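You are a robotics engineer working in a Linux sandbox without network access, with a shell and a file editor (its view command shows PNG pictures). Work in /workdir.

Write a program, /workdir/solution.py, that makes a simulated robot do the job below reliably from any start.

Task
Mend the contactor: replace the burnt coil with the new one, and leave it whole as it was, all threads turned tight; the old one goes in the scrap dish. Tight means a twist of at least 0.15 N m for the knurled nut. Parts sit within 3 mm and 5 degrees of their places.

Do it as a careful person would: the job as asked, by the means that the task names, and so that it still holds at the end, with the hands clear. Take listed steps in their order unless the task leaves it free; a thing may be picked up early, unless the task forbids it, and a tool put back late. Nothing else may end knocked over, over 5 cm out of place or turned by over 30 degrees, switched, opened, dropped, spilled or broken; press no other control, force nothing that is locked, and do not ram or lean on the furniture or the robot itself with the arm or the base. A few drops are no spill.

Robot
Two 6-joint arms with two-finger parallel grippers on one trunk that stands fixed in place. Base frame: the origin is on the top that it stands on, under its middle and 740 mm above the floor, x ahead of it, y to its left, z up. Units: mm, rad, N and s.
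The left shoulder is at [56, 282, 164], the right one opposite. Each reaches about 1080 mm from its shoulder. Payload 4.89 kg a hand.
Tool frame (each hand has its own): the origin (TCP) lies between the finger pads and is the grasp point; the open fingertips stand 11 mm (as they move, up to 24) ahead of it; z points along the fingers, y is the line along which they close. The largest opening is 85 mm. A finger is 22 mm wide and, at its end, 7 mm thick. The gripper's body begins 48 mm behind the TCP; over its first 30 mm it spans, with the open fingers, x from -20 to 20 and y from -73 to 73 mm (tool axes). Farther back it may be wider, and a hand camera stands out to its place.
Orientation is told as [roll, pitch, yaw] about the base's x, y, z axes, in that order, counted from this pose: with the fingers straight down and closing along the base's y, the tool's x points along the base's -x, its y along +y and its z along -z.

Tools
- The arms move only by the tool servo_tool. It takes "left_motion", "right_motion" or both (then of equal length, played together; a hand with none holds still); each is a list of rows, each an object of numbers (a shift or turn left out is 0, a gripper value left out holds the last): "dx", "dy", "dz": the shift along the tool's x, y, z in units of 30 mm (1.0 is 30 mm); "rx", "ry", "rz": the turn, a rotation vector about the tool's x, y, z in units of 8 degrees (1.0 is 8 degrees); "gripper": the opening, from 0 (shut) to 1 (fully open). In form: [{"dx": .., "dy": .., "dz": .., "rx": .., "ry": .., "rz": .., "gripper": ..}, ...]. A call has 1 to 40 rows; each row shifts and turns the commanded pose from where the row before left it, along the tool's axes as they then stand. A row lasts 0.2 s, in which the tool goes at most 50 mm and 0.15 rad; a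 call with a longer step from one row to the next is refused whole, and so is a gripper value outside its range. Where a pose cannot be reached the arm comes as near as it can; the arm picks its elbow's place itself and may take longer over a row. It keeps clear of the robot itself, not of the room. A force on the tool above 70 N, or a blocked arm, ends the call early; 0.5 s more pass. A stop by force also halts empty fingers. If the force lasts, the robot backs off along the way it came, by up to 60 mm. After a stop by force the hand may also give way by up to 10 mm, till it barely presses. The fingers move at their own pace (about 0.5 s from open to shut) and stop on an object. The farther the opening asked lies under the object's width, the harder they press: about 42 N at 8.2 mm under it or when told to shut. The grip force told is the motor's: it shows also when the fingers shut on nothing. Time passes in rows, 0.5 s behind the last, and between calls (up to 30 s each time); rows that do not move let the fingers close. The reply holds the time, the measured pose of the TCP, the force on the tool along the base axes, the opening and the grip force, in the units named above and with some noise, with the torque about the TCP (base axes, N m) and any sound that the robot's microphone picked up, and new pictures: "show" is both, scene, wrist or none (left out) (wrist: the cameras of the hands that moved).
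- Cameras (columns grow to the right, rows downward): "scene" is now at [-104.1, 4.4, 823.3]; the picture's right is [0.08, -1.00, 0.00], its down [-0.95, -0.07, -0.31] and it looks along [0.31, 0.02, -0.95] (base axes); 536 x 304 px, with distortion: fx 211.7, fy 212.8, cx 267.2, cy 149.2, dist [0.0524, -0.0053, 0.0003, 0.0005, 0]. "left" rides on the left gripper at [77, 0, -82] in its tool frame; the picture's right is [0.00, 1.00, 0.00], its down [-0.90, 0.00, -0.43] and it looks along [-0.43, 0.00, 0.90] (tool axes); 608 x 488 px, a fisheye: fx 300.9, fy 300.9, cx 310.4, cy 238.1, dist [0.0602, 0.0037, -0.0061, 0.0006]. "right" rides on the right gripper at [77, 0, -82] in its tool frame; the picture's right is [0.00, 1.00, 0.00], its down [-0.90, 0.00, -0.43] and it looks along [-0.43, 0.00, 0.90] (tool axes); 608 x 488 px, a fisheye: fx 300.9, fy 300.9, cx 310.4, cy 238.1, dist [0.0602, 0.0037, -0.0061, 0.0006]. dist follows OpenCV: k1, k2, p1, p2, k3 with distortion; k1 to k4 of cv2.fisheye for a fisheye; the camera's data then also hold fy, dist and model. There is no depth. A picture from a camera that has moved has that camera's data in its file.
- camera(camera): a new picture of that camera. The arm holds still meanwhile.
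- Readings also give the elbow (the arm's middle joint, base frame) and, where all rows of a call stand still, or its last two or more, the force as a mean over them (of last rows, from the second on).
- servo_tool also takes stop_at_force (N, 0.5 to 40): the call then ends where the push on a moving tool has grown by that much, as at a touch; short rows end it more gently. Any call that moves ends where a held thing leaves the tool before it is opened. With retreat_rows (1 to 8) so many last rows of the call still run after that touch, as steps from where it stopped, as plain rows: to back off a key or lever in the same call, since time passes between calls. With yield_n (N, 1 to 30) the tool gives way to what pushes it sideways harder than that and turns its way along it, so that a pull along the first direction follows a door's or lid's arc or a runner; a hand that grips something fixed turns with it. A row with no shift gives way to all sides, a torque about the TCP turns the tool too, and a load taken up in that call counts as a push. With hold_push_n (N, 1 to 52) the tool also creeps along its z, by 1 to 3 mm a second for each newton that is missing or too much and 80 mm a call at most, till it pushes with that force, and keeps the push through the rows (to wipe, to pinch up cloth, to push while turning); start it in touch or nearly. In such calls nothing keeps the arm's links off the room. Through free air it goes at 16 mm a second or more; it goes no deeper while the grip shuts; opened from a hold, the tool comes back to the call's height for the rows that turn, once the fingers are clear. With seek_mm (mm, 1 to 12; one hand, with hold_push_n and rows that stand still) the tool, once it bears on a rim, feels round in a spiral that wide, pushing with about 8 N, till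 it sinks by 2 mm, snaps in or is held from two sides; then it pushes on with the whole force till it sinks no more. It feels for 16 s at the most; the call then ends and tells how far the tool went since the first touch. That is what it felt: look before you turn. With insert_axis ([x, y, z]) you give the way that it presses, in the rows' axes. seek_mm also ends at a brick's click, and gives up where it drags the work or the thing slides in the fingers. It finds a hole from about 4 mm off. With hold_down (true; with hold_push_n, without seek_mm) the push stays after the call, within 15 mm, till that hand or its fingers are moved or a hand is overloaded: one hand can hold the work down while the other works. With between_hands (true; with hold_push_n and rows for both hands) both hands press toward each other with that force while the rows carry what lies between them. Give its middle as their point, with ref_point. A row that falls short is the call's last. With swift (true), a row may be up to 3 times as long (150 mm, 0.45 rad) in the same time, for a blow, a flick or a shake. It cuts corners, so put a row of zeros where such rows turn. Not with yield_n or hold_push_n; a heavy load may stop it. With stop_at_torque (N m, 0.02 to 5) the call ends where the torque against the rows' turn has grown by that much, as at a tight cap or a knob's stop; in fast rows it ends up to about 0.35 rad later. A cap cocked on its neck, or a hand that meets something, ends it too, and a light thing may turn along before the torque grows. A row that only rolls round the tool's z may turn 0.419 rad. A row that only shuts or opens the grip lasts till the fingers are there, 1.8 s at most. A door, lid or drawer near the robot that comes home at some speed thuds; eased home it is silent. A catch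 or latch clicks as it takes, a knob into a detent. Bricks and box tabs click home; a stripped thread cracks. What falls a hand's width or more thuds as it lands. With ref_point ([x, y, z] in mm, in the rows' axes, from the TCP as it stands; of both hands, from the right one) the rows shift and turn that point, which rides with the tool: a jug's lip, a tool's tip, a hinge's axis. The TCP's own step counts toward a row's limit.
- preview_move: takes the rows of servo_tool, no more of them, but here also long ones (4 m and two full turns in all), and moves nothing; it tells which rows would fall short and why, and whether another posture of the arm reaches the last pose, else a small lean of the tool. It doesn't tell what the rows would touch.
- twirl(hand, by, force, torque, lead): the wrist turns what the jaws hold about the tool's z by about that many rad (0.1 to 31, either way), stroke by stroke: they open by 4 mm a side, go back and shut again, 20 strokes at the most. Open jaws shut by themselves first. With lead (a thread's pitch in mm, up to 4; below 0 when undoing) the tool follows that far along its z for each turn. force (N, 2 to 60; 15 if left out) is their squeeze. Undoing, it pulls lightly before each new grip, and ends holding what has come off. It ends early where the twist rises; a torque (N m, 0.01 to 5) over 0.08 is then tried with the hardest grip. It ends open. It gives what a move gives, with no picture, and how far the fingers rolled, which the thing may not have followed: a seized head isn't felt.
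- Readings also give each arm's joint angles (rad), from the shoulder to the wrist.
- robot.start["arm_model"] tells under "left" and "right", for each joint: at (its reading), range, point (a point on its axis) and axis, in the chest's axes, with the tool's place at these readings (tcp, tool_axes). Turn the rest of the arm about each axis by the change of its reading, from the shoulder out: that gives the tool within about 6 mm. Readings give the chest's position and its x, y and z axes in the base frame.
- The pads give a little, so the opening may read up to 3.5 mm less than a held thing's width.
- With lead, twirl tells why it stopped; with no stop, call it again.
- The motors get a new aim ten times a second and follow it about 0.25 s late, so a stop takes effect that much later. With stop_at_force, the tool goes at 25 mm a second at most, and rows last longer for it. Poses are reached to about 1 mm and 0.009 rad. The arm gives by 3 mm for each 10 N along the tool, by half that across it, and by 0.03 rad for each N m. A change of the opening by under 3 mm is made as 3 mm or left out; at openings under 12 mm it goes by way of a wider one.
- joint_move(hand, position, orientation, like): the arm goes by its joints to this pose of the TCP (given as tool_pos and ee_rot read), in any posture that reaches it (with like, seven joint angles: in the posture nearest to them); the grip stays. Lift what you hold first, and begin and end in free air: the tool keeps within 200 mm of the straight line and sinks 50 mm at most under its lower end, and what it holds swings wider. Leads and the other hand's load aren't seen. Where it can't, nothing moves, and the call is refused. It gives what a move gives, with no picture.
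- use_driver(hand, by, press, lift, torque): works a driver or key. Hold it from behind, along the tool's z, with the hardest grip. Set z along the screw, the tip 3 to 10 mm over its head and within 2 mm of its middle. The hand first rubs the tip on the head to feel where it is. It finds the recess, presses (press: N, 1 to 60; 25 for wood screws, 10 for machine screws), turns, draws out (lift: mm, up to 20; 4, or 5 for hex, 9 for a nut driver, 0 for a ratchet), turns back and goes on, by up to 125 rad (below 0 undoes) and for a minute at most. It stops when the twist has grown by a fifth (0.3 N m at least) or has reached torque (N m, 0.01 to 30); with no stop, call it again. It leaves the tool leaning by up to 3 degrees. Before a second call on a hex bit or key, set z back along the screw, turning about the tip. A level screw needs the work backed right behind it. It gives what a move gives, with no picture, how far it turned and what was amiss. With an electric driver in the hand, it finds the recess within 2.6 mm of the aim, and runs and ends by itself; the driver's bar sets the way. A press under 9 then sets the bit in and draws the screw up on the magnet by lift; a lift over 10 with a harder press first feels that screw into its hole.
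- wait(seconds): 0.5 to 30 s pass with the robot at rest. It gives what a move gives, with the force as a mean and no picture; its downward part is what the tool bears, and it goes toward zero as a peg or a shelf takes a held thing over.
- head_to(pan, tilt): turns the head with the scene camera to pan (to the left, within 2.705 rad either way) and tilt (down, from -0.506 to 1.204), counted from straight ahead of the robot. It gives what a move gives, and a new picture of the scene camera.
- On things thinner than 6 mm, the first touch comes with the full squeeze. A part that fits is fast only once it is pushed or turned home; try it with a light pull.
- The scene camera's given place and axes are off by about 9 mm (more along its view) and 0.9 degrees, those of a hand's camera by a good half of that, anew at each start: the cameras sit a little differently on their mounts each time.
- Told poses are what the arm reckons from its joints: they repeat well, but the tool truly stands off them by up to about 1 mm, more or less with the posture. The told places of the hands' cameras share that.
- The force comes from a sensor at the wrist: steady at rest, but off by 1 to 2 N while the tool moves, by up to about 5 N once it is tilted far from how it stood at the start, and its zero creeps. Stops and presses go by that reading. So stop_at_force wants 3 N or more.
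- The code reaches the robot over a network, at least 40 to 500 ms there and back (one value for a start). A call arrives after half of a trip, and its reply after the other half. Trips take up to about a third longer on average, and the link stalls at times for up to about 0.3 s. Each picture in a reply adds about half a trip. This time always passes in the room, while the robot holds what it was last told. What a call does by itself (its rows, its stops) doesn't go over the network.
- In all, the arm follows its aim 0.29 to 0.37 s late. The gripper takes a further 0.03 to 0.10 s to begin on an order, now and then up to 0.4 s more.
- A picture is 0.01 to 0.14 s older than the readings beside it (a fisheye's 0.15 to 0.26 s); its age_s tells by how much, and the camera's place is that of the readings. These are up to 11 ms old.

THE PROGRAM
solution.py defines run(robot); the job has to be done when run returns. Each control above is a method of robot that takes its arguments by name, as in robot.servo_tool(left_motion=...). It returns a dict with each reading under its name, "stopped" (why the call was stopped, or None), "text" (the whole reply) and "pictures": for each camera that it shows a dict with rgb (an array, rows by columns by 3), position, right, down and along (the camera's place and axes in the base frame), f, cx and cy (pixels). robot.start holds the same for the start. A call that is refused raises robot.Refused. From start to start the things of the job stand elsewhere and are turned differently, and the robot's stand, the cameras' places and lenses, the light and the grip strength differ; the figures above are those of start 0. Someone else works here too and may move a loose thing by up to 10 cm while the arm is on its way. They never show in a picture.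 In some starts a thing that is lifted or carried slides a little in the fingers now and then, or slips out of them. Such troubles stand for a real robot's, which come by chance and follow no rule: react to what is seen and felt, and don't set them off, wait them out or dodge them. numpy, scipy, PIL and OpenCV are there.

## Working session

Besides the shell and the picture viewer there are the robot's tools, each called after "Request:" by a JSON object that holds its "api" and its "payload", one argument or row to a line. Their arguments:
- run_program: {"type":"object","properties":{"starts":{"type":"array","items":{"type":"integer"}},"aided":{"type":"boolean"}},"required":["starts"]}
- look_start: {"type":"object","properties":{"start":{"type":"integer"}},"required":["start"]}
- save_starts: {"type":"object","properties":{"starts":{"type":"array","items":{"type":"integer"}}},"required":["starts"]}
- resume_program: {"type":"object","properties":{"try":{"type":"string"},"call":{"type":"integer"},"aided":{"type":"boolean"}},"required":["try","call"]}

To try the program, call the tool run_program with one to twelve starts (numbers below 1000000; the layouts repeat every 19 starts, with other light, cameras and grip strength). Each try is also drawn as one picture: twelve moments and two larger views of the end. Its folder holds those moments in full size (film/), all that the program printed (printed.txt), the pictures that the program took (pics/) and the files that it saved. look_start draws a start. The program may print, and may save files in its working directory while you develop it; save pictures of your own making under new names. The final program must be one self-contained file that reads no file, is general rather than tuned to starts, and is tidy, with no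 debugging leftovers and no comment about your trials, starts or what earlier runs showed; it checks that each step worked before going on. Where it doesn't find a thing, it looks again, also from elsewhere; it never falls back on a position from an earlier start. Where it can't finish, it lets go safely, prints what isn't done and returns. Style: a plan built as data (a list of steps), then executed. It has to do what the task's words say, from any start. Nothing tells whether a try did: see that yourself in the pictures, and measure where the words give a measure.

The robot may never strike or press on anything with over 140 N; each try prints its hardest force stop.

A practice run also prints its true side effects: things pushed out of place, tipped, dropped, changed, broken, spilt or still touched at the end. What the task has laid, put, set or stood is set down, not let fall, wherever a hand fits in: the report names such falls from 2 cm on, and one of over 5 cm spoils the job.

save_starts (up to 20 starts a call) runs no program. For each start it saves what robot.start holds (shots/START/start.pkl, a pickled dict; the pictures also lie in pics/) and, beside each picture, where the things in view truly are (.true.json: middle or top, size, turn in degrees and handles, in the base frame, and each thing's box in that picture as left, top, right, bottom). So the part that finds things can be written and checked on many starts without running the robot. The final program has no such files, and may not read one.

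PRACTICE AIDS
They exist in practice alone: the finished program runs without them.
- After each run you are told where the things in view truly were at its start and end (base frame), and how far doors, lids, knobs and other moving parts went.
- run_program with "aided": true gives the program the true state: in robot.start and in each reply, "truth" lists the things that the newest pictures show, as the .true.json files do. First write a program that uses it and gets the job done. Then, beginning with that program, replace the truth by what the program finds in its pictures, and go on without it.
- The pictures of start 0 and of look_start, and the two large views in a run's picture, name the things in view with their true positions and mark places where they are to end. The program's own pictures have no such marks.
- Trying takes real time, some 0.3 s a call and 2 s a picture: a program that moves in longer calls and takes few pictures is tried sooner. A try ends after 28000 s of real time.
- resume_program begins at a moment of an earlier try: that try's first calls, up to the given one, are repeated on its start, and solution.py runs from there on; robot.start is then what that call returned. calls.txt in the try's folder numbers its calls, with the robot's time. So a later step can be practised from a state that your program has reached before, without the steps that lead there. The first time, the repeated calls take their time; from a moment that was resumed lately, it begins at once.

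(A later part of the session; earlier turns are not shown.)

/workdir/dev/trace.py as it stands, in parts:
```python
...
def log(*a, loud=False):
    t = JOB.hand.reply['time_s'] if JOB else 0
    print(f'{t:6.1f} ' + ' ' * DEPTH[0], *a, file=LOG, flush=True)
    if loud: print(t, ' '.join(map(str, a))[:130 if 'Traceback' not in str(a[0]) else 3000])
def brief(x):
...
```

```bash
cd /workdir; cat > dev/brief.sh <<'E'
#!/bin/bash
# usage: brief.sh run from to
awk -v a=${2:-0} -v b=${3:-99999} '$1+0>=a && $1+0<=b' runs/$1/log.txt | grep -Ev 'way_to|viewpoint|  held |carry f|release|  lift$|stroke_range|out of reach|set_down' | sed -E 's/\[<<run_path>[^]]*\]//; s/; the commanded pose is now the measured one//; s/stopped in row . \(left hand\): //; s/ \([0-9.]+s\)$//; s/ +/ /g; s/\[\[ ?1\. 0\. 0\.\].*\]\] ->/->/' | awk '/ scan /{print substr($0,1,190); next} {print substr($0,1,200)}'
E
chmod +x dev/brief.sh; dev/brief.sh 020_start21 295 1420 | grep -v ' examine \| lower '
```

```text
 296.5 put_aside 0.00
 307.9 !! carry Failure the held thing left the tool [-32.7 152.8 104.1 -0.01 0. ] w 0.0
 307.9 recover armature
 314.2 scan armature [v34] [-26.08 156.92 0. ] 260 -> [S(P([-22.7 165.3 19.9] yaw 178 tilt 90) c0.80 e0.25) S(P([-13.2 204.8 24. ] yaw 71 tilt 90) c0.74 e0.16) S(P([-16.7 167.1 24. ] yaw -83
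 332.1 sight_freely armature [-22.05 183.33 19.9 ] -> S(P([-22.2 166.1 18.7] yaw -2 tilt 88) c0.79 e0.26)
 332.1 accept armature [v35 v36 v37] S(P([-22.2 165.9 19.9] yaw -2 tilt 90) c0.79 e0.25) False P([-22.2 165.9 19.9] yaw -2 tilt 90) err [-0.5 -0.2 -0.1] true tilt 88 yaw -2.0
 332.1 do put the burnt coil in the dish
 332.1 take burnt coil
 332.1 grasp burnt coil False -> Grasp([159.98 40.03 49. -0.01 0. ] open 54 w 38 swing 0.00 True)
 356.7 accept burnt coil [v38] S(P([160.3 39.9 16. ] yaw -0 tilt 0) c0.98 e0.24) True P([160.3 39.9 16. ] yaw -0 tilt 0) err [ 0.3 -0.1 0. ] true tilt 0 yaw 0.0
 368.1 dish_spot -> [ 102.69 -153.92 37.12 -0. 0. ]
 381.5 scan scrap dish [v45] [ 103.1 -154.06 14. ] 120 -> [S(P([ 104.6 -153.8 0. ] yaw 134 tilt 0) c0.88 e0.23) S(P([ 103.6 -154.1 0. ] yaw -47 tilt 0) c0.84 e0.16) S(P([ 102.6 -154. 0. ] ya
 381.5 accept scrap dish [v45] S(P([ 104.6 -153.8 0. ] yaw 134 tilt 0) c0.88 e0.23) True P([ 104.6 -153.8 0. ] yaw 134 tilt 0) err [-0.4 0.2 0. ] true tilt 0 yaw 44.0
 381.5 dish_spot -> [ 104.19 -154.35 37.46 -0. 0. ]
 394.2 accept burnt coil [v48] S(P([ 104.3 -154.3 4. ] yaw -0 tilt 0) c0.92 e0.39) True P([ 104.3 -154.3 4. ] yaw -0 tilt 0) err [ 0.3 -0.3 0. ] true tilt 0 yaw 0.0
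 394.2 do put the new coil in
 394.2 take new coil
 394.2 grasp new coil True -> Grasp([ 64.96 117.62 33. -1.89 0. ] open 54 w 38 swing 0.00 True)
 403.3 accept new coil [v49] S(P([ 65.5 117.2 0. ] yaw -108 tilt 0) c1.00 e0.35) True P([ 65.5 117.2 0. ] yaw 72 tilt 0) err [-0.5 0.2 0. ] true tilt 0 yaw 72.0
 403.3 grasp new coil True -> Grasp([ 65.51 117.19 33. -1.88 0. ] open 54 w 38 swing 0.00 True)
 406.1 accept new coil [v50] S(P([ 65.7 117.4 0. ] yaw 72 tilt 0) c1.01 e0.38) True P([ 65.7 117.4 0. ] yaw 72 tilt 0) err [-0.3 0.4 0. ] true tilt 0 yaw 72.0
 417.1 insert new coil
 423.9 SLID new coil v53 [ 0.4 -0.1 36.4] tilt 0.1 c0.37 e0.30 c0.37 e0.33 w 38.0 err [ 0.6 -0.4 1. ] true tilt 0 yaw 0.0
 440.5 accept new coil [v56] S(P([159.3 39.8 16. ] yaw 0 tilt 0) c0.81 e0.33) True P([159.3 39.8 16. ] yaw 0 tilt 0) err [-0.7 -0.2 0. ] true tilt 0 yaw 0.0
 440.5 do put the armature back
 440.5 take armature
 440.5 grasp armature True -> Grasp([-21.47 183.84 31.51 -0.04 0. ] open 52 w 36 swing 0.00 False)
 449.8 accept armature [v57] S(P([-22.3 166.2 19.9] yaw -2 tilt 90) c0.79 e0.23) True P([-22.3 166.2 19.9] yaw -2 tilt 90) err [-0.7 0.2 -0.1] true tilt 88 yaw -2.0
 460.7 put_aside 0.00
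 460.7 free_spot armature P([ 0. -18. 11.6] yaw 180 tilt 90) 0.00 [-21.58 184.01 67.51] -> [-37.58 152.01 31.51 0. 0. ]
 477.8 scan armature [v58] [-32.05 156.75 0. ] 260 -> [S(P([-38.9 133.2 19.9] yaw 179 tilt 90) c0.80 e0.27) S(P([-27.1 171.3 24. ] yaw 61 tilt 90) c0.70 e0.16) S(P([-26.4 169.8 24. ] yaw 66 
 495.7 sight_freely armature [-38.55 151.2 19.9 ] -> S(P([-38.2 133.7 19.1] yaw -1 tilt 90) c0.78 e0.27)
 495.7 accept armature [v59 v60 v61] S(P([-38.2 133.6 19.9] yaw 0 tilt 90) c0.77 e0.26) False P([-38.2 133.6 19.9] yaw 0 tilt 90) err [-0.2 -0.4 -0.1] true tilt 90 yaw 0.0
 495.7 take armature
 495.7 grasp armature True -> Grasp([-38.17 151.58 31.51 0. 0. ] open 52 w 36 swing 0.00 False)
 521.5 accept armature [v62] S(P([-38.2 133.7 19.9] yaw 0 tilt 90) c0.75 e0.26) True P([-38.2 133.7 19.9] yaw 0 tilt 90) err [-0.2 -0.3 -0.1] true tilt 90 yaw 0.0
 533.3 put_aside 0.00
 533.3 free_spot armature P([ -0. -18. 11.6] yaw 180 tilt 90) 0.00 [-38.44 151.76 67.51] -> [-38.44 151.76 31.51 0. 0. ]
 549.0 scan armature [v63] [-31.01 155.4 0. ] 260 -> [S(P([-39. 133.1 19.9] yaw 179 tilt 90) c0.84 e0.30) S(P([-26.5 170.2 24. ] yaw 60 tilt 90) c0.72 e0.16) S(P([-29.3 171.3 24. ] yaw 73 ti
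 567.4 sight_freely armature [-38.66 151.07 19.9 ] -> S(P([-38.1 133.5 19.3] yaw -0 tilt 90) c0.76 e0.26)
 567.4 accept armature [v64 v65 v66] S(P([-38.1 133.5 19.9] yaw -0 tilt 90) c0.76 e0.26) False P([-38.1 133.5 19.9] yaw -0 tilt 90) err [-0.1 -0.5 -0.1] true tilt 90 yaw 0.0
 567.4 take armature
 567.4 grasp armature True -> Grasp([-38.07 151.47 31.51 -0. 0. ] open 52 w 36 swing 0.00 False)
 593.8 accept armature [v67] S(P([-38.3 133.8 19.9] yaw -0 tilt 90) c0.78 e0.26) True P([-38.3 133.8 19.9] yaw -0 tilt 90) err [-0.3 -0.2 -0.1] true tilt 90 yaw 0.0
 605.4 put_aside 0.00
 605.4 free_spot armature P([ 0. -18. 11.6] yaw -180 tilt 90) 0.00 [-38.22 151.98 67.51] -> [-38.22 151.98 31.51 -0. 0. ]
 620.7 scan armature [v68] [-30.72 155.95 0. ] 260 -> [S(P([-38.7 133.5 19.9] yaw 179 tilt 90) c0.80 e0.27) S(P([-26.1 170.6 24. ] yaw 64 tilt 90) c0.70 e0.14) S(P([-58.2 148.2 24. ] yaw -17
 638.8 sight_freely armature [-38.46 151.46 19.9 ] -> S(P([-38. 133.7 19.8] yaw -0 tilt 90) c0.77 e0.28)
 638.8 accept armature [v69 v70 v71] S(P([-38. 133.7 19.9] yaw -0 tilt 90) c0.77 e0.27) False P([-38. 133.7 19.9] yaw -0 tilt 90) err [ 0.1 -0.3 -0.1] true tilt 90 yaw 0.0
 638.8 take armature
 638.8 grasp armature True -> Grasp([-37.9 151.75 31.51 -0. 0. ] open 52 w 36 swing 0.00 False)
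 664.6 accept armature [v72] S(P([-37.9 134.1 19.9] yaw 0 tilt 90) c0.76 e0.24) True P([-37.9 134.1 19.9] yaw 0 tilt 90) err [ 0. 0.1 -0.1] true tilt 90 yaw 0.0
 676.3 put_aside 0.00
 676.3 free_spot armature P([ -0. -18. 11.6] yaw -180 tilt 90) 0.00 [-38.12 152.08 67.51] -> [-38.12 152.08 31.51 -0. 0. ]
 691.6 scan armature [v73] [-31.13 157.1 0. ] 260 -> [S(P([-38.7 133.9 19.9] yaw 180 tilt 90) c0.76 e0.28) S(P([-29.7 173.6 24. ] yaw 77 tilt 90) c0.63 e0.19) S(P([-54.9 137. 24. ] yaw -134 
 709.7 sight_freely armature [-38.64 151.95 19.9 ] -> S(P([-37.9 134.2 20. ] yaw -0 tilt 91) c0.77 e0.27)
 709.7 accept armature [v74 v75 v76] S(P([-37.9 134.2 19.9] yaw -0 tilt 90) c0.77 e0.26) False P([-37.9 134.2 19.9] yaw -0 tilt 90) err [ 0.1 0.2 -0.1] true tilt 90 yaw 0.0
 709.7 take armature
 709.7 grasp armature True -> Grasp([-37.92 152.21 31.51 -0. 0. ] open 52 w 36 swing 0.00 False)
 735.0 accept armature [v77] S(P([-37.8 134.5 19.9] yaw 0 tilt 90) c0.75 e0.27) True P([-37.8 134.5 19.9] yaw 0 tilt 90) err [ 0.2 0.5 -0.1] true tilt 90 yaw 0.0
 747.0 put_aside 0.00
 747.0 free_spot armature P([ 0. -18. 11.6] yaw 180 tilt 90) 0.00 [-37.92 152.51 67.51] -> [-37.92 152.51 31.51 0. 0. ]
 762.6 scan armature [v78] [-32.26 156.85 0. ] 260 -> [S(P([-38.5 134.1 19.9] yaw 180 tilt 90) c0.80 e0.26) S(P([-26.5 172.3 24. ] yaw 62 tilt 90) c0.72 e0.15) S(P([-29.6 172.3 24. ] yaw 73 
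 780.8 sight_freely armature [-38.4 152.05 19.9 ] -> S(P([-37.8 134.5 20. ] yaw -0 tilt 90) c0.76 e0.27)
 780.8 accept armature [v79 v80 v81] S(P([-37.8 134.6 19.9] yaw -0 tilt 90) c0.75 e0.27) False P([-37.8 134.6 19.9] yaw -0 tilt 90) err [ 0.2 -0.4 -0.1] true tilt 90 yaw 0.0
 780.8 take armature
 780.8 grasp armature True -> Grasp([-37.8 152.58 31.51 -0. 0. ] open 52 w 36 swing 0.00 False)
 806.7 accept armature [v82] S(P([-38.1 134.8 19.9] yaw -0 tilt 90) c0.79 e0.27) True P([-38.1 134.8 19.9] yaw -0 tilt 90) err [-0. -0.2 -0.1] true tilt 90 yaw 0.0
 818.5 put_aside 0.00
 818.5 free_spot armature P([ -0. -18. 11.6] yaw 180 tilt 90) 0.00 [-38.08 153.08 67.51] -> [-38.08 153.08 31.51 0. 0. ]
 833.8 scan armature [v83] [-31.37 156.28 0. ] 260 -> [S(P([-38.2 134.1 19.9] yaw 180 tilt 90) c0.78 e0.26) S(P([-54.2 140.7 24. ] yaw -156 tilt 90) c0.69 e0.14) S(P([-54.4 136.3 24. ] yaw -
 852.1 sight_freely armature [-38.19 152.06 19.9 ] -> S(P([-37.9 134.5 19.3] yaw -0 tilt 90) c0.79 e0.28)
 852.1 accept armature [v84 v85 v86] S(P([-37.9 134.5 19.9] yaw -0 tilt 90) c0.78 e0.27) False P([-37.9 134.5 19.9] yaw -0 tilt 90) err [ 0.1 -0.5 -0.1] true tilt 90 yaw 0.0
 852.1 take armature
 852.1 grasp armature True -> Grasp([-37.87 152.47 31.51 -0. 0. ] open 52 w 36 swing 0.00 False)
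 877.8 accept armature [v87] S(P([-38. 134.6 19.9] yaw -0 tilt 90) c0.78 e0.25) True P([-38. 134.6 19.9] yaw -0 tilt 90) err [ 0.1 -0.4 -0.1] true tilt 90 yaw 0.0
 889.4 put_aside 0.00
 889.4 free_spot armature P([ 0. -18. 11.6] yaw 180 tilt 90) 0.00 [-38.11 152.67 67.51] -> [-38.11 152.67 31.51 0. 0. ]
 904.7 scan armature [v88] [-31.96 157.22 0. ] 260 -> [S(P([-38.4 134. 19.9] yaw 179 tilt 90) c0.80 e0.28) S(P([-28.9 172.7 24. ] yaw 73 tilt 90) c0.75 e0.17) S(P([-30.4 173.9 24. ] yaw 77 t
 922.6 sight_freely armature [-38.07 152.03 19.9 ] -> S(P([-37.9 134.9 19.7] yaw 0 tilt 90) c0.75 e0.27)
 922.6 accept armature [v89 v90 v91] S(P([-37.9 134.8 19.9] yaw 0 tilt 90) c0.76 e0.27) False P([-37.9 134.8 19.9] yaw 0 tilt 90) err [ 0.1 -0.2 -0.1] true tilt 90 yaw 0.0
 922.6 take armature
 922.6 grasp armature True -> Grasp([-37.9 152.85 31.51 0. 0. ] open 52 w 36 swing 0.00 False)
 948.4 accept armature [v92] S(P([-37.9 134.7 19.9] yaw -0 tilt 90) c0.74 e0.25) True P([-37.9 134.7 19.9] yaw -0 tilt 90) err [ 0.1 -0.3 -0.1] true tilt 90 yaw 0.0
 960.1 put_aside 0.00
 960.1 free_spot armature P([ 0. -18. 11.6] yaw -180 tilt 90) 0.00 [-37.9 152.72 67.51] -> [-37.9 152.72 31.51 0. 0. ]
 975.6 scan armature [v93] [-31.75 157.23 0. ] 260 -> [S(P([-38.4 134.1 19.9] yaw 180 tilt 90) c0.79 e0.24) S(P([-26.4 171.3 24. ] yaw 69 tilt 90) c0.73 e0.16) S(P([-34.8 171.9 24. ] yaw 80 
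 993.9 sight_freely armature [-38.43 152.08 19.9 ] -> S(P([-37.8 134.6 19.4] yaw -0 tilt 90) c0.78 e0.27)
 993.9 accept armature [v94 v95 v96] S(P([-37.7 134.6 19.9] yaw -0 tilt 90) c0.78 e0.26) False P([-37.7 134.6 19.9] yaw -0 tilt 90) err [ 0.3 -0.4 -0.1] true tilt 90 yaw 0.0
 993.9 take armature
 993.9 grasp armature True -> Grasp([-37.65 152.63 31.51 -0. 0. ] open 52 w 36 swing 0.00 False)
1019.1 accept armature [v97] S(P([-37.9 134.5 19.9] yaw -0 tilt 90) c0.76 e0.26) True P([-37.9 134.5 19.9] yaw -0 tilt 90) err [ 0.2 -0.5 -0.1] true tilt 90 yaw 0.0
1030.6 put_aside 0.00
1030.6 free_spot armature P([ 0. -18. 11.6] yaw 180 tilt 90) 0.00 [-37.8 152.56 67.51] -> [-37.8 152.56 31.51 -0. 0. ]
1033.3 !! carry Failure the held thing left the tool [-38.1 153. 69.7 -0.01 0. ] w 0.0
1033.3 recover armature
1039.6 scan armature [v98] [-31.43 156.99 0. ] 260 -> [S(P([-36.4 149.9 19.9] yaw 117 tilt 90) c0.81 e0.21) S(P([-16.3 155.5 0. ] yaw -60 tilt 0) c0.73 e0.18) S(P([-15.7 141.4 24. ] yaw -92 
1057.7 sight_freely armature [-20.31 157.94 19.9 ] -> S(P([-30.2 152.1 11.6] yaw 115 tilt 70) c0.76 e0.26)
1057.7 accept armature [v99 v100 v101] S(P([-30.2 152.1 11.6] yaw -65 tilt 70) c0.76 e0.26) False P([-30.2 152.1 11.6] yaw -65 tilt 70) err [ 0.2 -0.7 -0.4] true tilt 71 yaw -64.0
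1078.7 scan new coil [v102] [156.46 35.52 0. ] 260 -> [S(P([158.4 40.2 11. ] yaw 179 tilt 0) c0.89 e0.46) S(P([158.4 40.2 11. ] yaw 0 tilt 0) c0.90 e0.43) S(P([157.7 40.4 0. ] yaw -177 tilt 
1098.2 sight_freely new coil [158.42 40.2 25. ] -> S(P([159.5 39.5 16.3] yaw -0 tilt 0) c0.84 e0.37)
1098.2 accept new coil [v103 v104 v105] S(P([159.6 39.6 16. ] yaw -0 tilt 0) c0.84 e0.36) False P([159.6 39.6 16. ] yaw -0 tilt 0) err [-0.4 -0.4 0. ] true tilt 0 yaw 0.0
1098.2 take armature
1098.2 grasp armature True -> Grasp([-14.82 159.32 27.65 0.44 0. ] open 64 w 48 swing 0.00 False)
1115.5 accept armature [v106] S(P([-29.7 152.2 11.6] yaw -65 tilt 70) c0.79 e0.24) True P([-29.7 152.2 11.6] yaw -65 tilt 70) err [ 0.6 -0.5 -0.4] true tilt 71 yaw -64.0
1127.4 put_aside 0.00
1127.4 free_spot armature P([17. -0. 16.1] yaw -90 tilt 110) 0.00 [-14.31 159.33 62.97] -> [-30.31 159.34 26.97 -0. 0. ]
1143.9 scan armature [v107] [-26.95 164.21 0. ] 260 -> [S(P([-55.7 161. 19.9] yaw 80 tilt 90) c0.79 e0.21) S(P([-27.1 181. 24. ] yaw 72 tilt 90) c0.64 e0.20) S(P([-39.7 142.3 24. ] yaw -115 
1161.8 sight_freely armature [-38.02 157.81 19.9 ] -> S(P([-48.2 158.5 12.1] yaw -90 tilt 72) c0.75 e0.26)
1161.8 accept armature [v108 v109 v110] S(P([-48.2 158.5 12.1] yaw -90 tilt 72) c0.75 e0.26) False P([-48.2 158.5 12.1] yaw -90 tilt 72) err [-0.1 -0.4 -0.2] true tilt 71 yaw -90.0
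1161.8 take armature
1161.8 grasp armature True -> Grasp([-25.86 158.64 26.37 0. 0.55] open 64 w 48 swing -1.25 False)
1187.4 accept armature [v111] S(P([-47.6 158.5 12.1] yaw -90 tilt 72) c0.68 e0.24) True P([-47.6 158.5 12.1] yaw -90 tilt 72) err [ 0.5 -0.4 -0.2] true tilt 71 yaw -90.0
1199.4 put_aside -1.25
1199.4 free_spot armature P([11.6 0. 23.8] yaw -90 tilt 140) -0.70 [-25.32 158.71 61.72] -> [-47.79 126.74 25.69 -0.01 -0.7 ]
1208.8 !! carry Failure the held thing left the tool [-41.3 137.6 69.3 -0. -0.3] w 0.0
1208.8 recover armature
1215.3 scan armature [v112] [-32.32 141.4 0. ] 260 -> [S(P([-50.5 147.6 0. ] yaw 89 tilt 0) c0.81 e0.24) S(P([-50.5 147.5 -0. ] yaw -90 tilt 0) c0.78 e0.25) S(P([-50.2 147.2 0. ] yaw -25 til
1233.8 sight_freely armature [-50.5 147.58 18. ] -> S(P([-34.3 158.8 28.8] yaw 104 tilt 119) c0.71 e0.12)
1233.8 accept armature [v113 v114 v115] S(P([-49.2 148. 0. ] yaw -90 tilt 0) c0.85 e0.23) False P([-49.2 148. 0. ] yaw -90 tilt 0) err [-0.2 0. 0. ] true tilt 0 yaw 270.0
1255.3 scan new coil [v116] [156.51 35.96 0. ] 260 -> [S(P([158.2 40.2 11. ] yaw 180 tilt 0) c0.90 e0.47) S(P([158.2 40.3 11. ] yaw 0 tilt 0) c0.90 e0.46) S(P([157.9 40.6 0. ] yaw -177 tilt 
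1275.2 sight_freely new coil [158.23 40.24 25. ] -> S(P([159.5 39.6 16.3] yaw 180 tilt 0) c0.84 e0.37)
1275.2 accept new coil [v117 v118 v119] S(P([159.6 39.7 16. ] yaw -0 tilt 0) c0.84 e0.35) False P([159.6 39.7 16. ] yaw -0 tilt 0) err [-0.4 -0.3 0. ] true tilt 0 yaw 0.0
1275.2 take armature
1275.2 grasp armature True -> Grasp([-49.19 148.03 33. -1.58 0. ] open 56 w 40 swing 0.00 True)
1293.8 accept armature [v120] S(P([-48.9 148.1 0. ] yaw -90 tilt 0) c0.93 e0.32) True P([-48.9 148.1 0. ] yaw -90 tilt 0) err [0.1 0.1 0. ] true tilt 0 yaw 270.0
1305.2 insert armature
1310.8 !! carry Failure the held thing left the tool [ 76.8 130.2 102.9 -1.58 0. ] w 0.0
1310.8 recover armature
1317.1 scan armature [v123] [ 80.51 123.07 0. ] 260 -> [S(P([ 38.9 161.2 24. ] yaw 121 tilt 90) c0.77 e0.15) S(P([ 71.7 130.5 24. ] yaw -29 tilt 90) c0.68 e0.18) S(P([ 35. 146.6 19.9] yaw 70
1337.9 sight_freely armature [ 48.15 145.74 24. ] -> S(P([ 35.2 143. 11.8] yaw -102 tilt 71) c0.76 e0.22)
1337.9 accept armature [v124 v125 v126] S(P([ 35.2 143. 11.8] yaw -102 tilt 71) c0.76 e0.22) False P([ 35.2 143. 11.8] yaw -102 tilt 71) err [-0.1 -0.4 -0.2] true tilt 71 yaw 259.0
1359.0 scan new coil [v127] [156.12 35.71 0. ] 260 -> [S(P([158. 40.4 11. ] yaw 0 tilt 0) c0.89 e0.47) S(P([158.1 40.4 11. ] yaw -180 tilt 0) c0.88 e0.47) S(P([157. 41. 0.] yaw -175 tilt 0) 
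1379.0 sight_freely new coil [158.03 40.43 25. ] -> S(P([159.4 39.7 16.3] yaw -0 tilt 0) c0.86 e0.36)
1379.0 accept new coil [v128 v129 v130] S(P([159.6 39.6 16. ] yaw -0 tilt 0) c0.85 e0.35) False P([159.6 39.6 16. ] yaw -0 tilt 0) err [-0.4 -0.4 0. ] true tilt 0 yaw 0.0
1379.0 take armature
1379.0 grasp armature True -> Grasp([ 57. 138.47 26.34 -0.21 0.55] open 64 w 48 swing -1.23 False)
1397.2 accept armature [v131] S(P([ 36. 142.8 11.8] yaw -104 tilt 71) c0.71 e0.20) True P([ 36. 142.8 11.8] yaw -104 tilt 71) err [ 0.5 -1.2 -0.2] true tilt 71 yaw 259.0
1409.4 put_aside -1.23
1409.4 free_spot armature P([11.4 0. 24. ] yaw -90 tilt 141) -0.68 [ 57.66 137.83 61.55] -> [-44.71 137.85 25.79 -0.01 -0.68]
```

```bash
cd /workdir && f() { dev/brief.sh $1 $2 $3 | grep -v ' examine \| lower \|sight_freely\| scan ' | sed -E 's/ (True|False) P\([^)]*\)//' | cut -c1-150; echo; }; f 020_start15 280 640; f 020_start17 305 560; f 020_start18 530 720;  f 020_start22 285 340; grep -h 'twirl\|SOUND' runs/020_start1*/log.txt | cut -c1-260 | head -8
```

```text
 284.9 !! carry Failure the held thing left the tool [240.2 233.4 102.8 -0. 0. ] w 0.0
 284.9 recover armature
 309.9 accept armature [v31 v32 v33] S(P([266.7 231.2 0. ] yaw 4 tilt 0) c0.85 e0.24) err [ 0.7 -0.8 0. ] true tilt 0 yaw 4.0
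 309.9 do put the burnt coil in the dish
 309.9 take burnt coil
 309.9 grasp burnt coil False -> Grasp([160.43 89.36 49. -0. 0. ] open 54 w 38 swing 0.00 True)
 333.2 accept burnt coil [v34] S(P([160.1 89. 16. ] yaw -1 tilt 0) c0.99 e0.27) err [ 0.1 -1. 0. ] true tilt 0 yaw 0.0
 342.7 dish_spot -> [ 168.61 -135.86 37.01 -0.53 0. ]
 350.1 accept scrap dish [v39] S(P([ 169.1 -136.1 0. ] yaw -174 tilt 0) c0.91 e0.29) err [ 0.1 -0.1 0. ] true tilt 0 yaw 96.0
 350.1 dish_spot -> [ 168.36 -135.68 37.46 -0.53 0. ]
 361.0 accept burnt coil [v42] S(P([ 168.5 -136.4 4. ] yaw -30 tilt 0) c0.96 e0.43) err [ 0.5 -0.4 -0. ] true tilt 0 yaw -30.0
 361.0 do put the new coil in
 361.0 take new coil
 361.0 grasp new coil True -> Grasp([-3.83 97.51 29.8 -0.79 -0.3 ] open 54 w 38 swing -0.00 False)
 368.2 accept new coil [v43] S(P([ 4.3 90.3 0. ] yaw 135 tilt 0) c0.97 e0.39) err [ 0.3 -0.7 0. ] true tilt 0 yaw 135.0
 378.1 put_aside -0.00
 378.1 free_spot new coil P([-1.9 0. 31.8] yaw -0 tilt 163) -0.30 [-3.61 98.49 65.8 ] -> [ 23.56 -205.51 29.8 -3.14 -0.3 ]
 420.4 accept new coil [v45 v46 v47] S(P([ 14. -207. 0.] yaw 0 tilt 0) c0.98 e0.40) err [-0. -1. 0.] true tilt 0 yaw 0.0
 420.4 take new coil
 420.4 grasp new coil True -> Grasp([ 13.99 -206.99 33. 0.01 0. ] open 54 w 38 swing 0.00 True)
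 436.5 accept new coil [v48] S(P([ 14.2 -206.9 0. ] yaw 0 tilt 0) c0.99 e0.47) err [ 0.2 -0.9 0. ] true tilt 0 yaw 0.0
 446.2 insert new coil
 458.8 SLID new coil v54 [ 0.2 -0.6 36.2] tilt 1.3 c0.58 e0.45 c0.62 e0.47 w 38.0 err [ 1.3 -0.1 -0.3] true tilt 1 yaw 0.0
 473.1 accept new coil [v57] S(P([160.1 89.1 16. ] yaw 0 tilt 0) c0.83 e0.34) err [ 0.1 -0.9 0. ] true tilt 0 yaw 0.0
 473.1 do put the armature back
 473.1 take armature
 473.1 grasp armature True -> Grasp([266.66 231.17 33. 0.07 0. ] open 56 w 40 swing 0.00 True)
 477.4 accept armature [v58] S(P([266.6 231. 0. ] yaw 4 tilt 0) c0.85 e0.31) err [ 0.6 -1. 0. ] true tilt 0 yaw 4.0
 487.4 insert armature
 489.8 SLID armature v60 [-0.4 -0.9 38.5] tilt 0.1 c0.10 e0.20 c0.14 e0.30 w 40.0 err [ 0.5 -0.7 -0.4] true tilt 0 yaw 4.0
 505.0 accept armature [v64] S(P([160.6 89.1 38. ] yaw 0 tilt 0) c0.50 e0.36) err [-0.4 -0.9 0. ] true tilt 0 yaw 0.0
 505.0 do put the cover back
 505.0 take cover
 505.0 grasp cover True -> Grasp([-63.58 201.34 47. -0. 0. ] open 72 w 56 swing 0.00 True)
 508.6 accept cover [v65] S(P([-63.6 201.4 0. ] yaw -0 tilt 0) c1.38 e0.69) err [ 0.4 -0.6 0.1] true tilt 0 yaw 0.0
 519.7 !! lift Failure the held thing left the tool [-63.9 200.7 85.5 -0. 0. ] w 0.0
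 519.7 recover cover
 521.6 !! recover Failure the held thing left the tool [-64. 200.9 95.4 -0. 0. ] w 0.0
 521.6 recover cover
 541.5 accept cover [v67 v68 v69] S(P([-62.1 194.1 0. ] yaw 1 tilt 0) c1.39 e0.68) err [ 0.9 -0.9 0. ] true tilt 0 yaw 1.0
 584.9 accept armature [v72 v73 v74] S(P([160.8 89.1 38. ] yaw 0 tilt 0) c0.52 e0.30) err [-0.2 -0.9 0. ] true tilt 0 yaw 0.0
 584.9 take cover
 584.9 grasp cover True -> Grasp([-62.1 194.13 47. -3.12 0. ] open 72 w 56 swing 0.00 True)
 611.4 accept cover [v75] S(P([-62.1 194.3 0. ] yaw 1 tilt 0) c1.35 e0.72) err [ 0.9 -0.7 0. ] true tilt 0 yaw 1.0
 621.8 insert cover

 314.2 recover armature
 340.1 accept armature [v35 v36 v37] S(P([104.5 64.8 0. ] yaw -4 tilt 0) c0.77 e0.17) err [ 0.5 -1.2 0. ] true tilt 0 yaw -4.0
 340.1 do put the burnt coil in the dish
 340.1 take burnt coil
 340.1 grasp burnt coil False -> Grasp([260.17 89.2 49. -0. 0. ] open 54 w 38 swing 0.00 True)
 366.0 accept burnt coil [v38] S(P([260.2 88.9 16. ] yaw -0 tilt 0) c1.02 e0.22) err [ 0.2 -1.1 -0. ] true tilt 0 yaw 0.0
 377.3 dish_spot -> [ 174.93 -126.36 37.33 0.52 0. ]
 389.0 accept scrap dish [v44] S(P([ 175.5 -126.4 0. ] yaw 176 tilt 0) c0.91 e0.28) err [-0.5 -1.4 0. ] true tilt 0 yaw 266.0
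 389.0 dish_spot -> [ 175.25 -126.01 37.5 0.52 0. ]
 402.2 accept burnt coil [v47] S(P([ 175.7 -127. 4. ] yaw 30 tilt 0) c1.04 e0.43) err [-0.3 -1. 0. ] true tilt 0 yaw 30.0
 402.2 do put the new coil in
 402.2 take new coil
 402.2 grasp new coil True -> Grasp([164.79 179.39 33. 2.23 0. ] open 54 w 38 swing 0.00 True)
 407.8 accept new coil [v48] S(P([164.6 179.2 0. ] yaw 128 tilt 0) c0.90 e0.37) err [-0.4 -0.8 0. ] true tilt 0 yaw 128.0
 418.8 insert new coil
 421.5 !! carry Failure the held thing left the tool [164.7 179.4 100.5 2.23 0. ] w 0.0
 421.5 recover new coil
 446.6 accept new coil [v51 v52 v53] S(P([151.4 147.5 0. ] yaw 119 tilt 0) c1.00 e0.40) err [ 0.4 -0.5 0. ] true tilt 0 yaw 119.0
 446.6 take new coil
 446.6 grasp new coil True -> Grasp([151.43 147.53 33. 2.08 0. ] open 54 w 38 swing 0.00 True)
 467.6 accept new coil [v54] S(P([151.1 147.6 0. ] yaw 119 tilt 0) c0.95 e0.43) err [ 0.1 -0.4 0. ] true tilt 0 yaw 119.0
 478.2 insert new coil
 480.7 !! carry Failure the held thing left the tool [151. 148. 100.2 2.07 0. ] w 0.0
 480.7 recover new coil
 505.8 accept new coil [v57 v58 v59] S(P([154.4 168.1 16.4] yaw 102 tilt 76) c0.63 e0.42) err [ 0.1 -0.2 -0.2] true tilt 75 yaw 102.0
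 505.8 take new coil
 505.8 grasp new coil True -> Grasp([158.86 146.15 27.94 1.77 -0.3 ] open 54 w 38 swing 1.33 False)
 525.5 accept new coil [v60] S(P([154.3 168. 16.4] yaw 101 tilt 76) c0.78 e0.38) err [-0.1 -0.4 -0.2] true tilt 75 yaw 102.0
 537.4 put_aside 1.33
 537.4 free_spot new coil P([-18. -0. 17.6] yaw -180 tilt 121) 1.03 [158.46 146.16 63.94] -> [116.25 178.13 24.52 -0. 1.03]

 534.7 insert cover
 538.1 !! carry Failure the held thing left the tool [274.8 300.5 156.9 -0. 0. ] w 9.9
 538.1 recover cover
 565.3 accept cover [v64 v65 v66] S(P([255.6 330.3 0. ] yaw 36 tilt 0) c1.36 e0.67) err [0.6 0.3 0. ] true tilt 0 yaw 36.0
 605.2 accept armature [v68 v69 v70] S(P([211.7 141.1 38. ] yaw -0 tilt 0) c0.30 e0.30) err [1.7 0.1 0. ] true tilt 0 yaw 0.0
 605.2 take cover
 605.2 grasp cover True -> Grasp([260.78 334.05 51.6 0.63 0.3 ] open 72 w 56 swing -0.00 False)
 629.7 accept cover [v71] S(P([255.8 330.5 0. ] yaw 36 tilt 0) c1.37 e0.81) err [0.8 0.5 0. ] true tilt 0 yaw 36.0
 642.9 put_aside -0.00
 642.9 free_spot cover P([-9.2 0. 51.2] yaw -180 tilt 163) 0.30 [260.92 334.26 87.6 ] -> [283.3 318.25 51.6 -0. 0.3 ]
 681.2 accept cover [v73 v74 v75] S(P([276.8 318.6 0. ] yaw -0 tilt 0) c1.37 e0.67) err [0.8 0.6 0. ] true tilt 0 yaw 0.0
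 681.2 take cover
 681.2 grasp cover True -> Grasp([276.81 318.64 47. -0. 0. ] open 72 w 56 swing 0.00 True)
 701.6 accept cover [v76] S(P([277.2 318.7 0. ] yaw 0 tilt 0) c1.35 e0.69) err [1.2 0.7 0. ] true tilt 0 yaw 0.0
 714.8 insert cover

 285.7 put_aside 0.00
 291.9 !! carry Failure the held thing left the tool [260.4 254.4 158.3 -0.01 -0. ] w 0.0
 291.9 recover cover
 319.9 accept cover [v26 v27 v28] S(P([327.5 257.2 28. ] yaw -53 tilt 89) c1.54 e0.55) err [0.6 0.7 0.4] true tilt 90 yaw -54.0
 319.9 do take the armature out
 319.9 take armature
 319.9 grasp armature True -> Grasp([260.36 90.31 71. -0. 0. ] open 56 w 40 swing 0.00 True)

 567.4   twirl the twist at the wrist rose to the torque asked for | time_s: 604.6 left_tool_pos: [229.0, 8.9, 111.7] left_ee_rot: [0.002, -0.003, -1.084] left_wrist_force: [0.3, 0.6, -0.5] left_mean force: [0.23, 0.57, -0.61] left_torque: [-0.03, 0.04, 0.01] 
 714.4   twirl the twist at the wrist rose to the torque asked for | time_s: 751.0 left_tool_pos: [291.0, -29.3, 112.5] left_ee_rot: [0.004, -0.005, -0.977] left_wrist_force: [0.0, -0.1, -0.7] left_mean force: [0.13, 0.22, -0.76] left_torque: [0.04, -0.02, 0.0
 583.8   twirl the twist at the wrist rose to the torque asked for | time_s: 621.8 left_tool_pos: [229.0, 109.8, 110.9] left_ee_rot: [0.002, -0.002, -1.614] left_wrist_force: [-0.3, -0.4, -0.3] left_mean force: [-0.38, -0.37, -0.21] left_torque: [0.04, -0.05, 
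 720.6   twirl the twist at the wrist rose to the torque asked for | time_s: 757.8 left_tool_pos: [290.9, 71.1, 111.8] left_ee_rot: [0.0, -0.007, -0.361] left_wrist_force: [-0.2, -0.6, -0.1] left_mean force: [-0.22, -0.41, -0.16] left_torque: [0.08, -0.05, -0.
 529.9   twirl the twist at the wrist rose to the torque asked for | time_s: 576.1 left_tool_pos: [279.1, 158.9, 112.0] left_ee_rot: [0.007, -0.004, -0.262] left_wrist_force: [-0.2, -0.4, -0.2] left_mean force: [-0.33, -0.26, -0.1] left_torque: [0.05, -0.03, 0
 665.3   twirl the twist at the wrist rose to the torque asked for | time_s: 692.5 left_tool_pos: [341.1, 120.7, 111.9] left_ee_rot: [0.002, -0.002, -1.592] left_wrist_force: [-0.6, -0.7, -0.2] left_mean force: [-0.69, -0.43, -0.18] left_torque: [0.07, -0.08, 
 722.4   twirl the twist at the wrist rose to the torque asked for | time_s: 760.1 left_tool_pos: [128.7, 108.4, 111.2] left_ee_rot: [0.0, -0.009, -1.972] left_wrist_force: [0.0, 0.2, 0.1] left_mean force: [0.08, 0.39, -0.01] left_torque: [-0.02, 0.02, -0.02] 
 842.4   twirl the twist at the wrist rose to the torque asked for | time_s: 879.6 left_tool_pos: [191.1, 71.5, 110.8] left_ee_rot: [0.005, -0.006, -1.937] left_wrist_force: [-0.3, 0.4, -0.7] left_mean force: [-0.02, 0.57, -0.6] left_torque: [-0.07, -0.04, 0.0
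```

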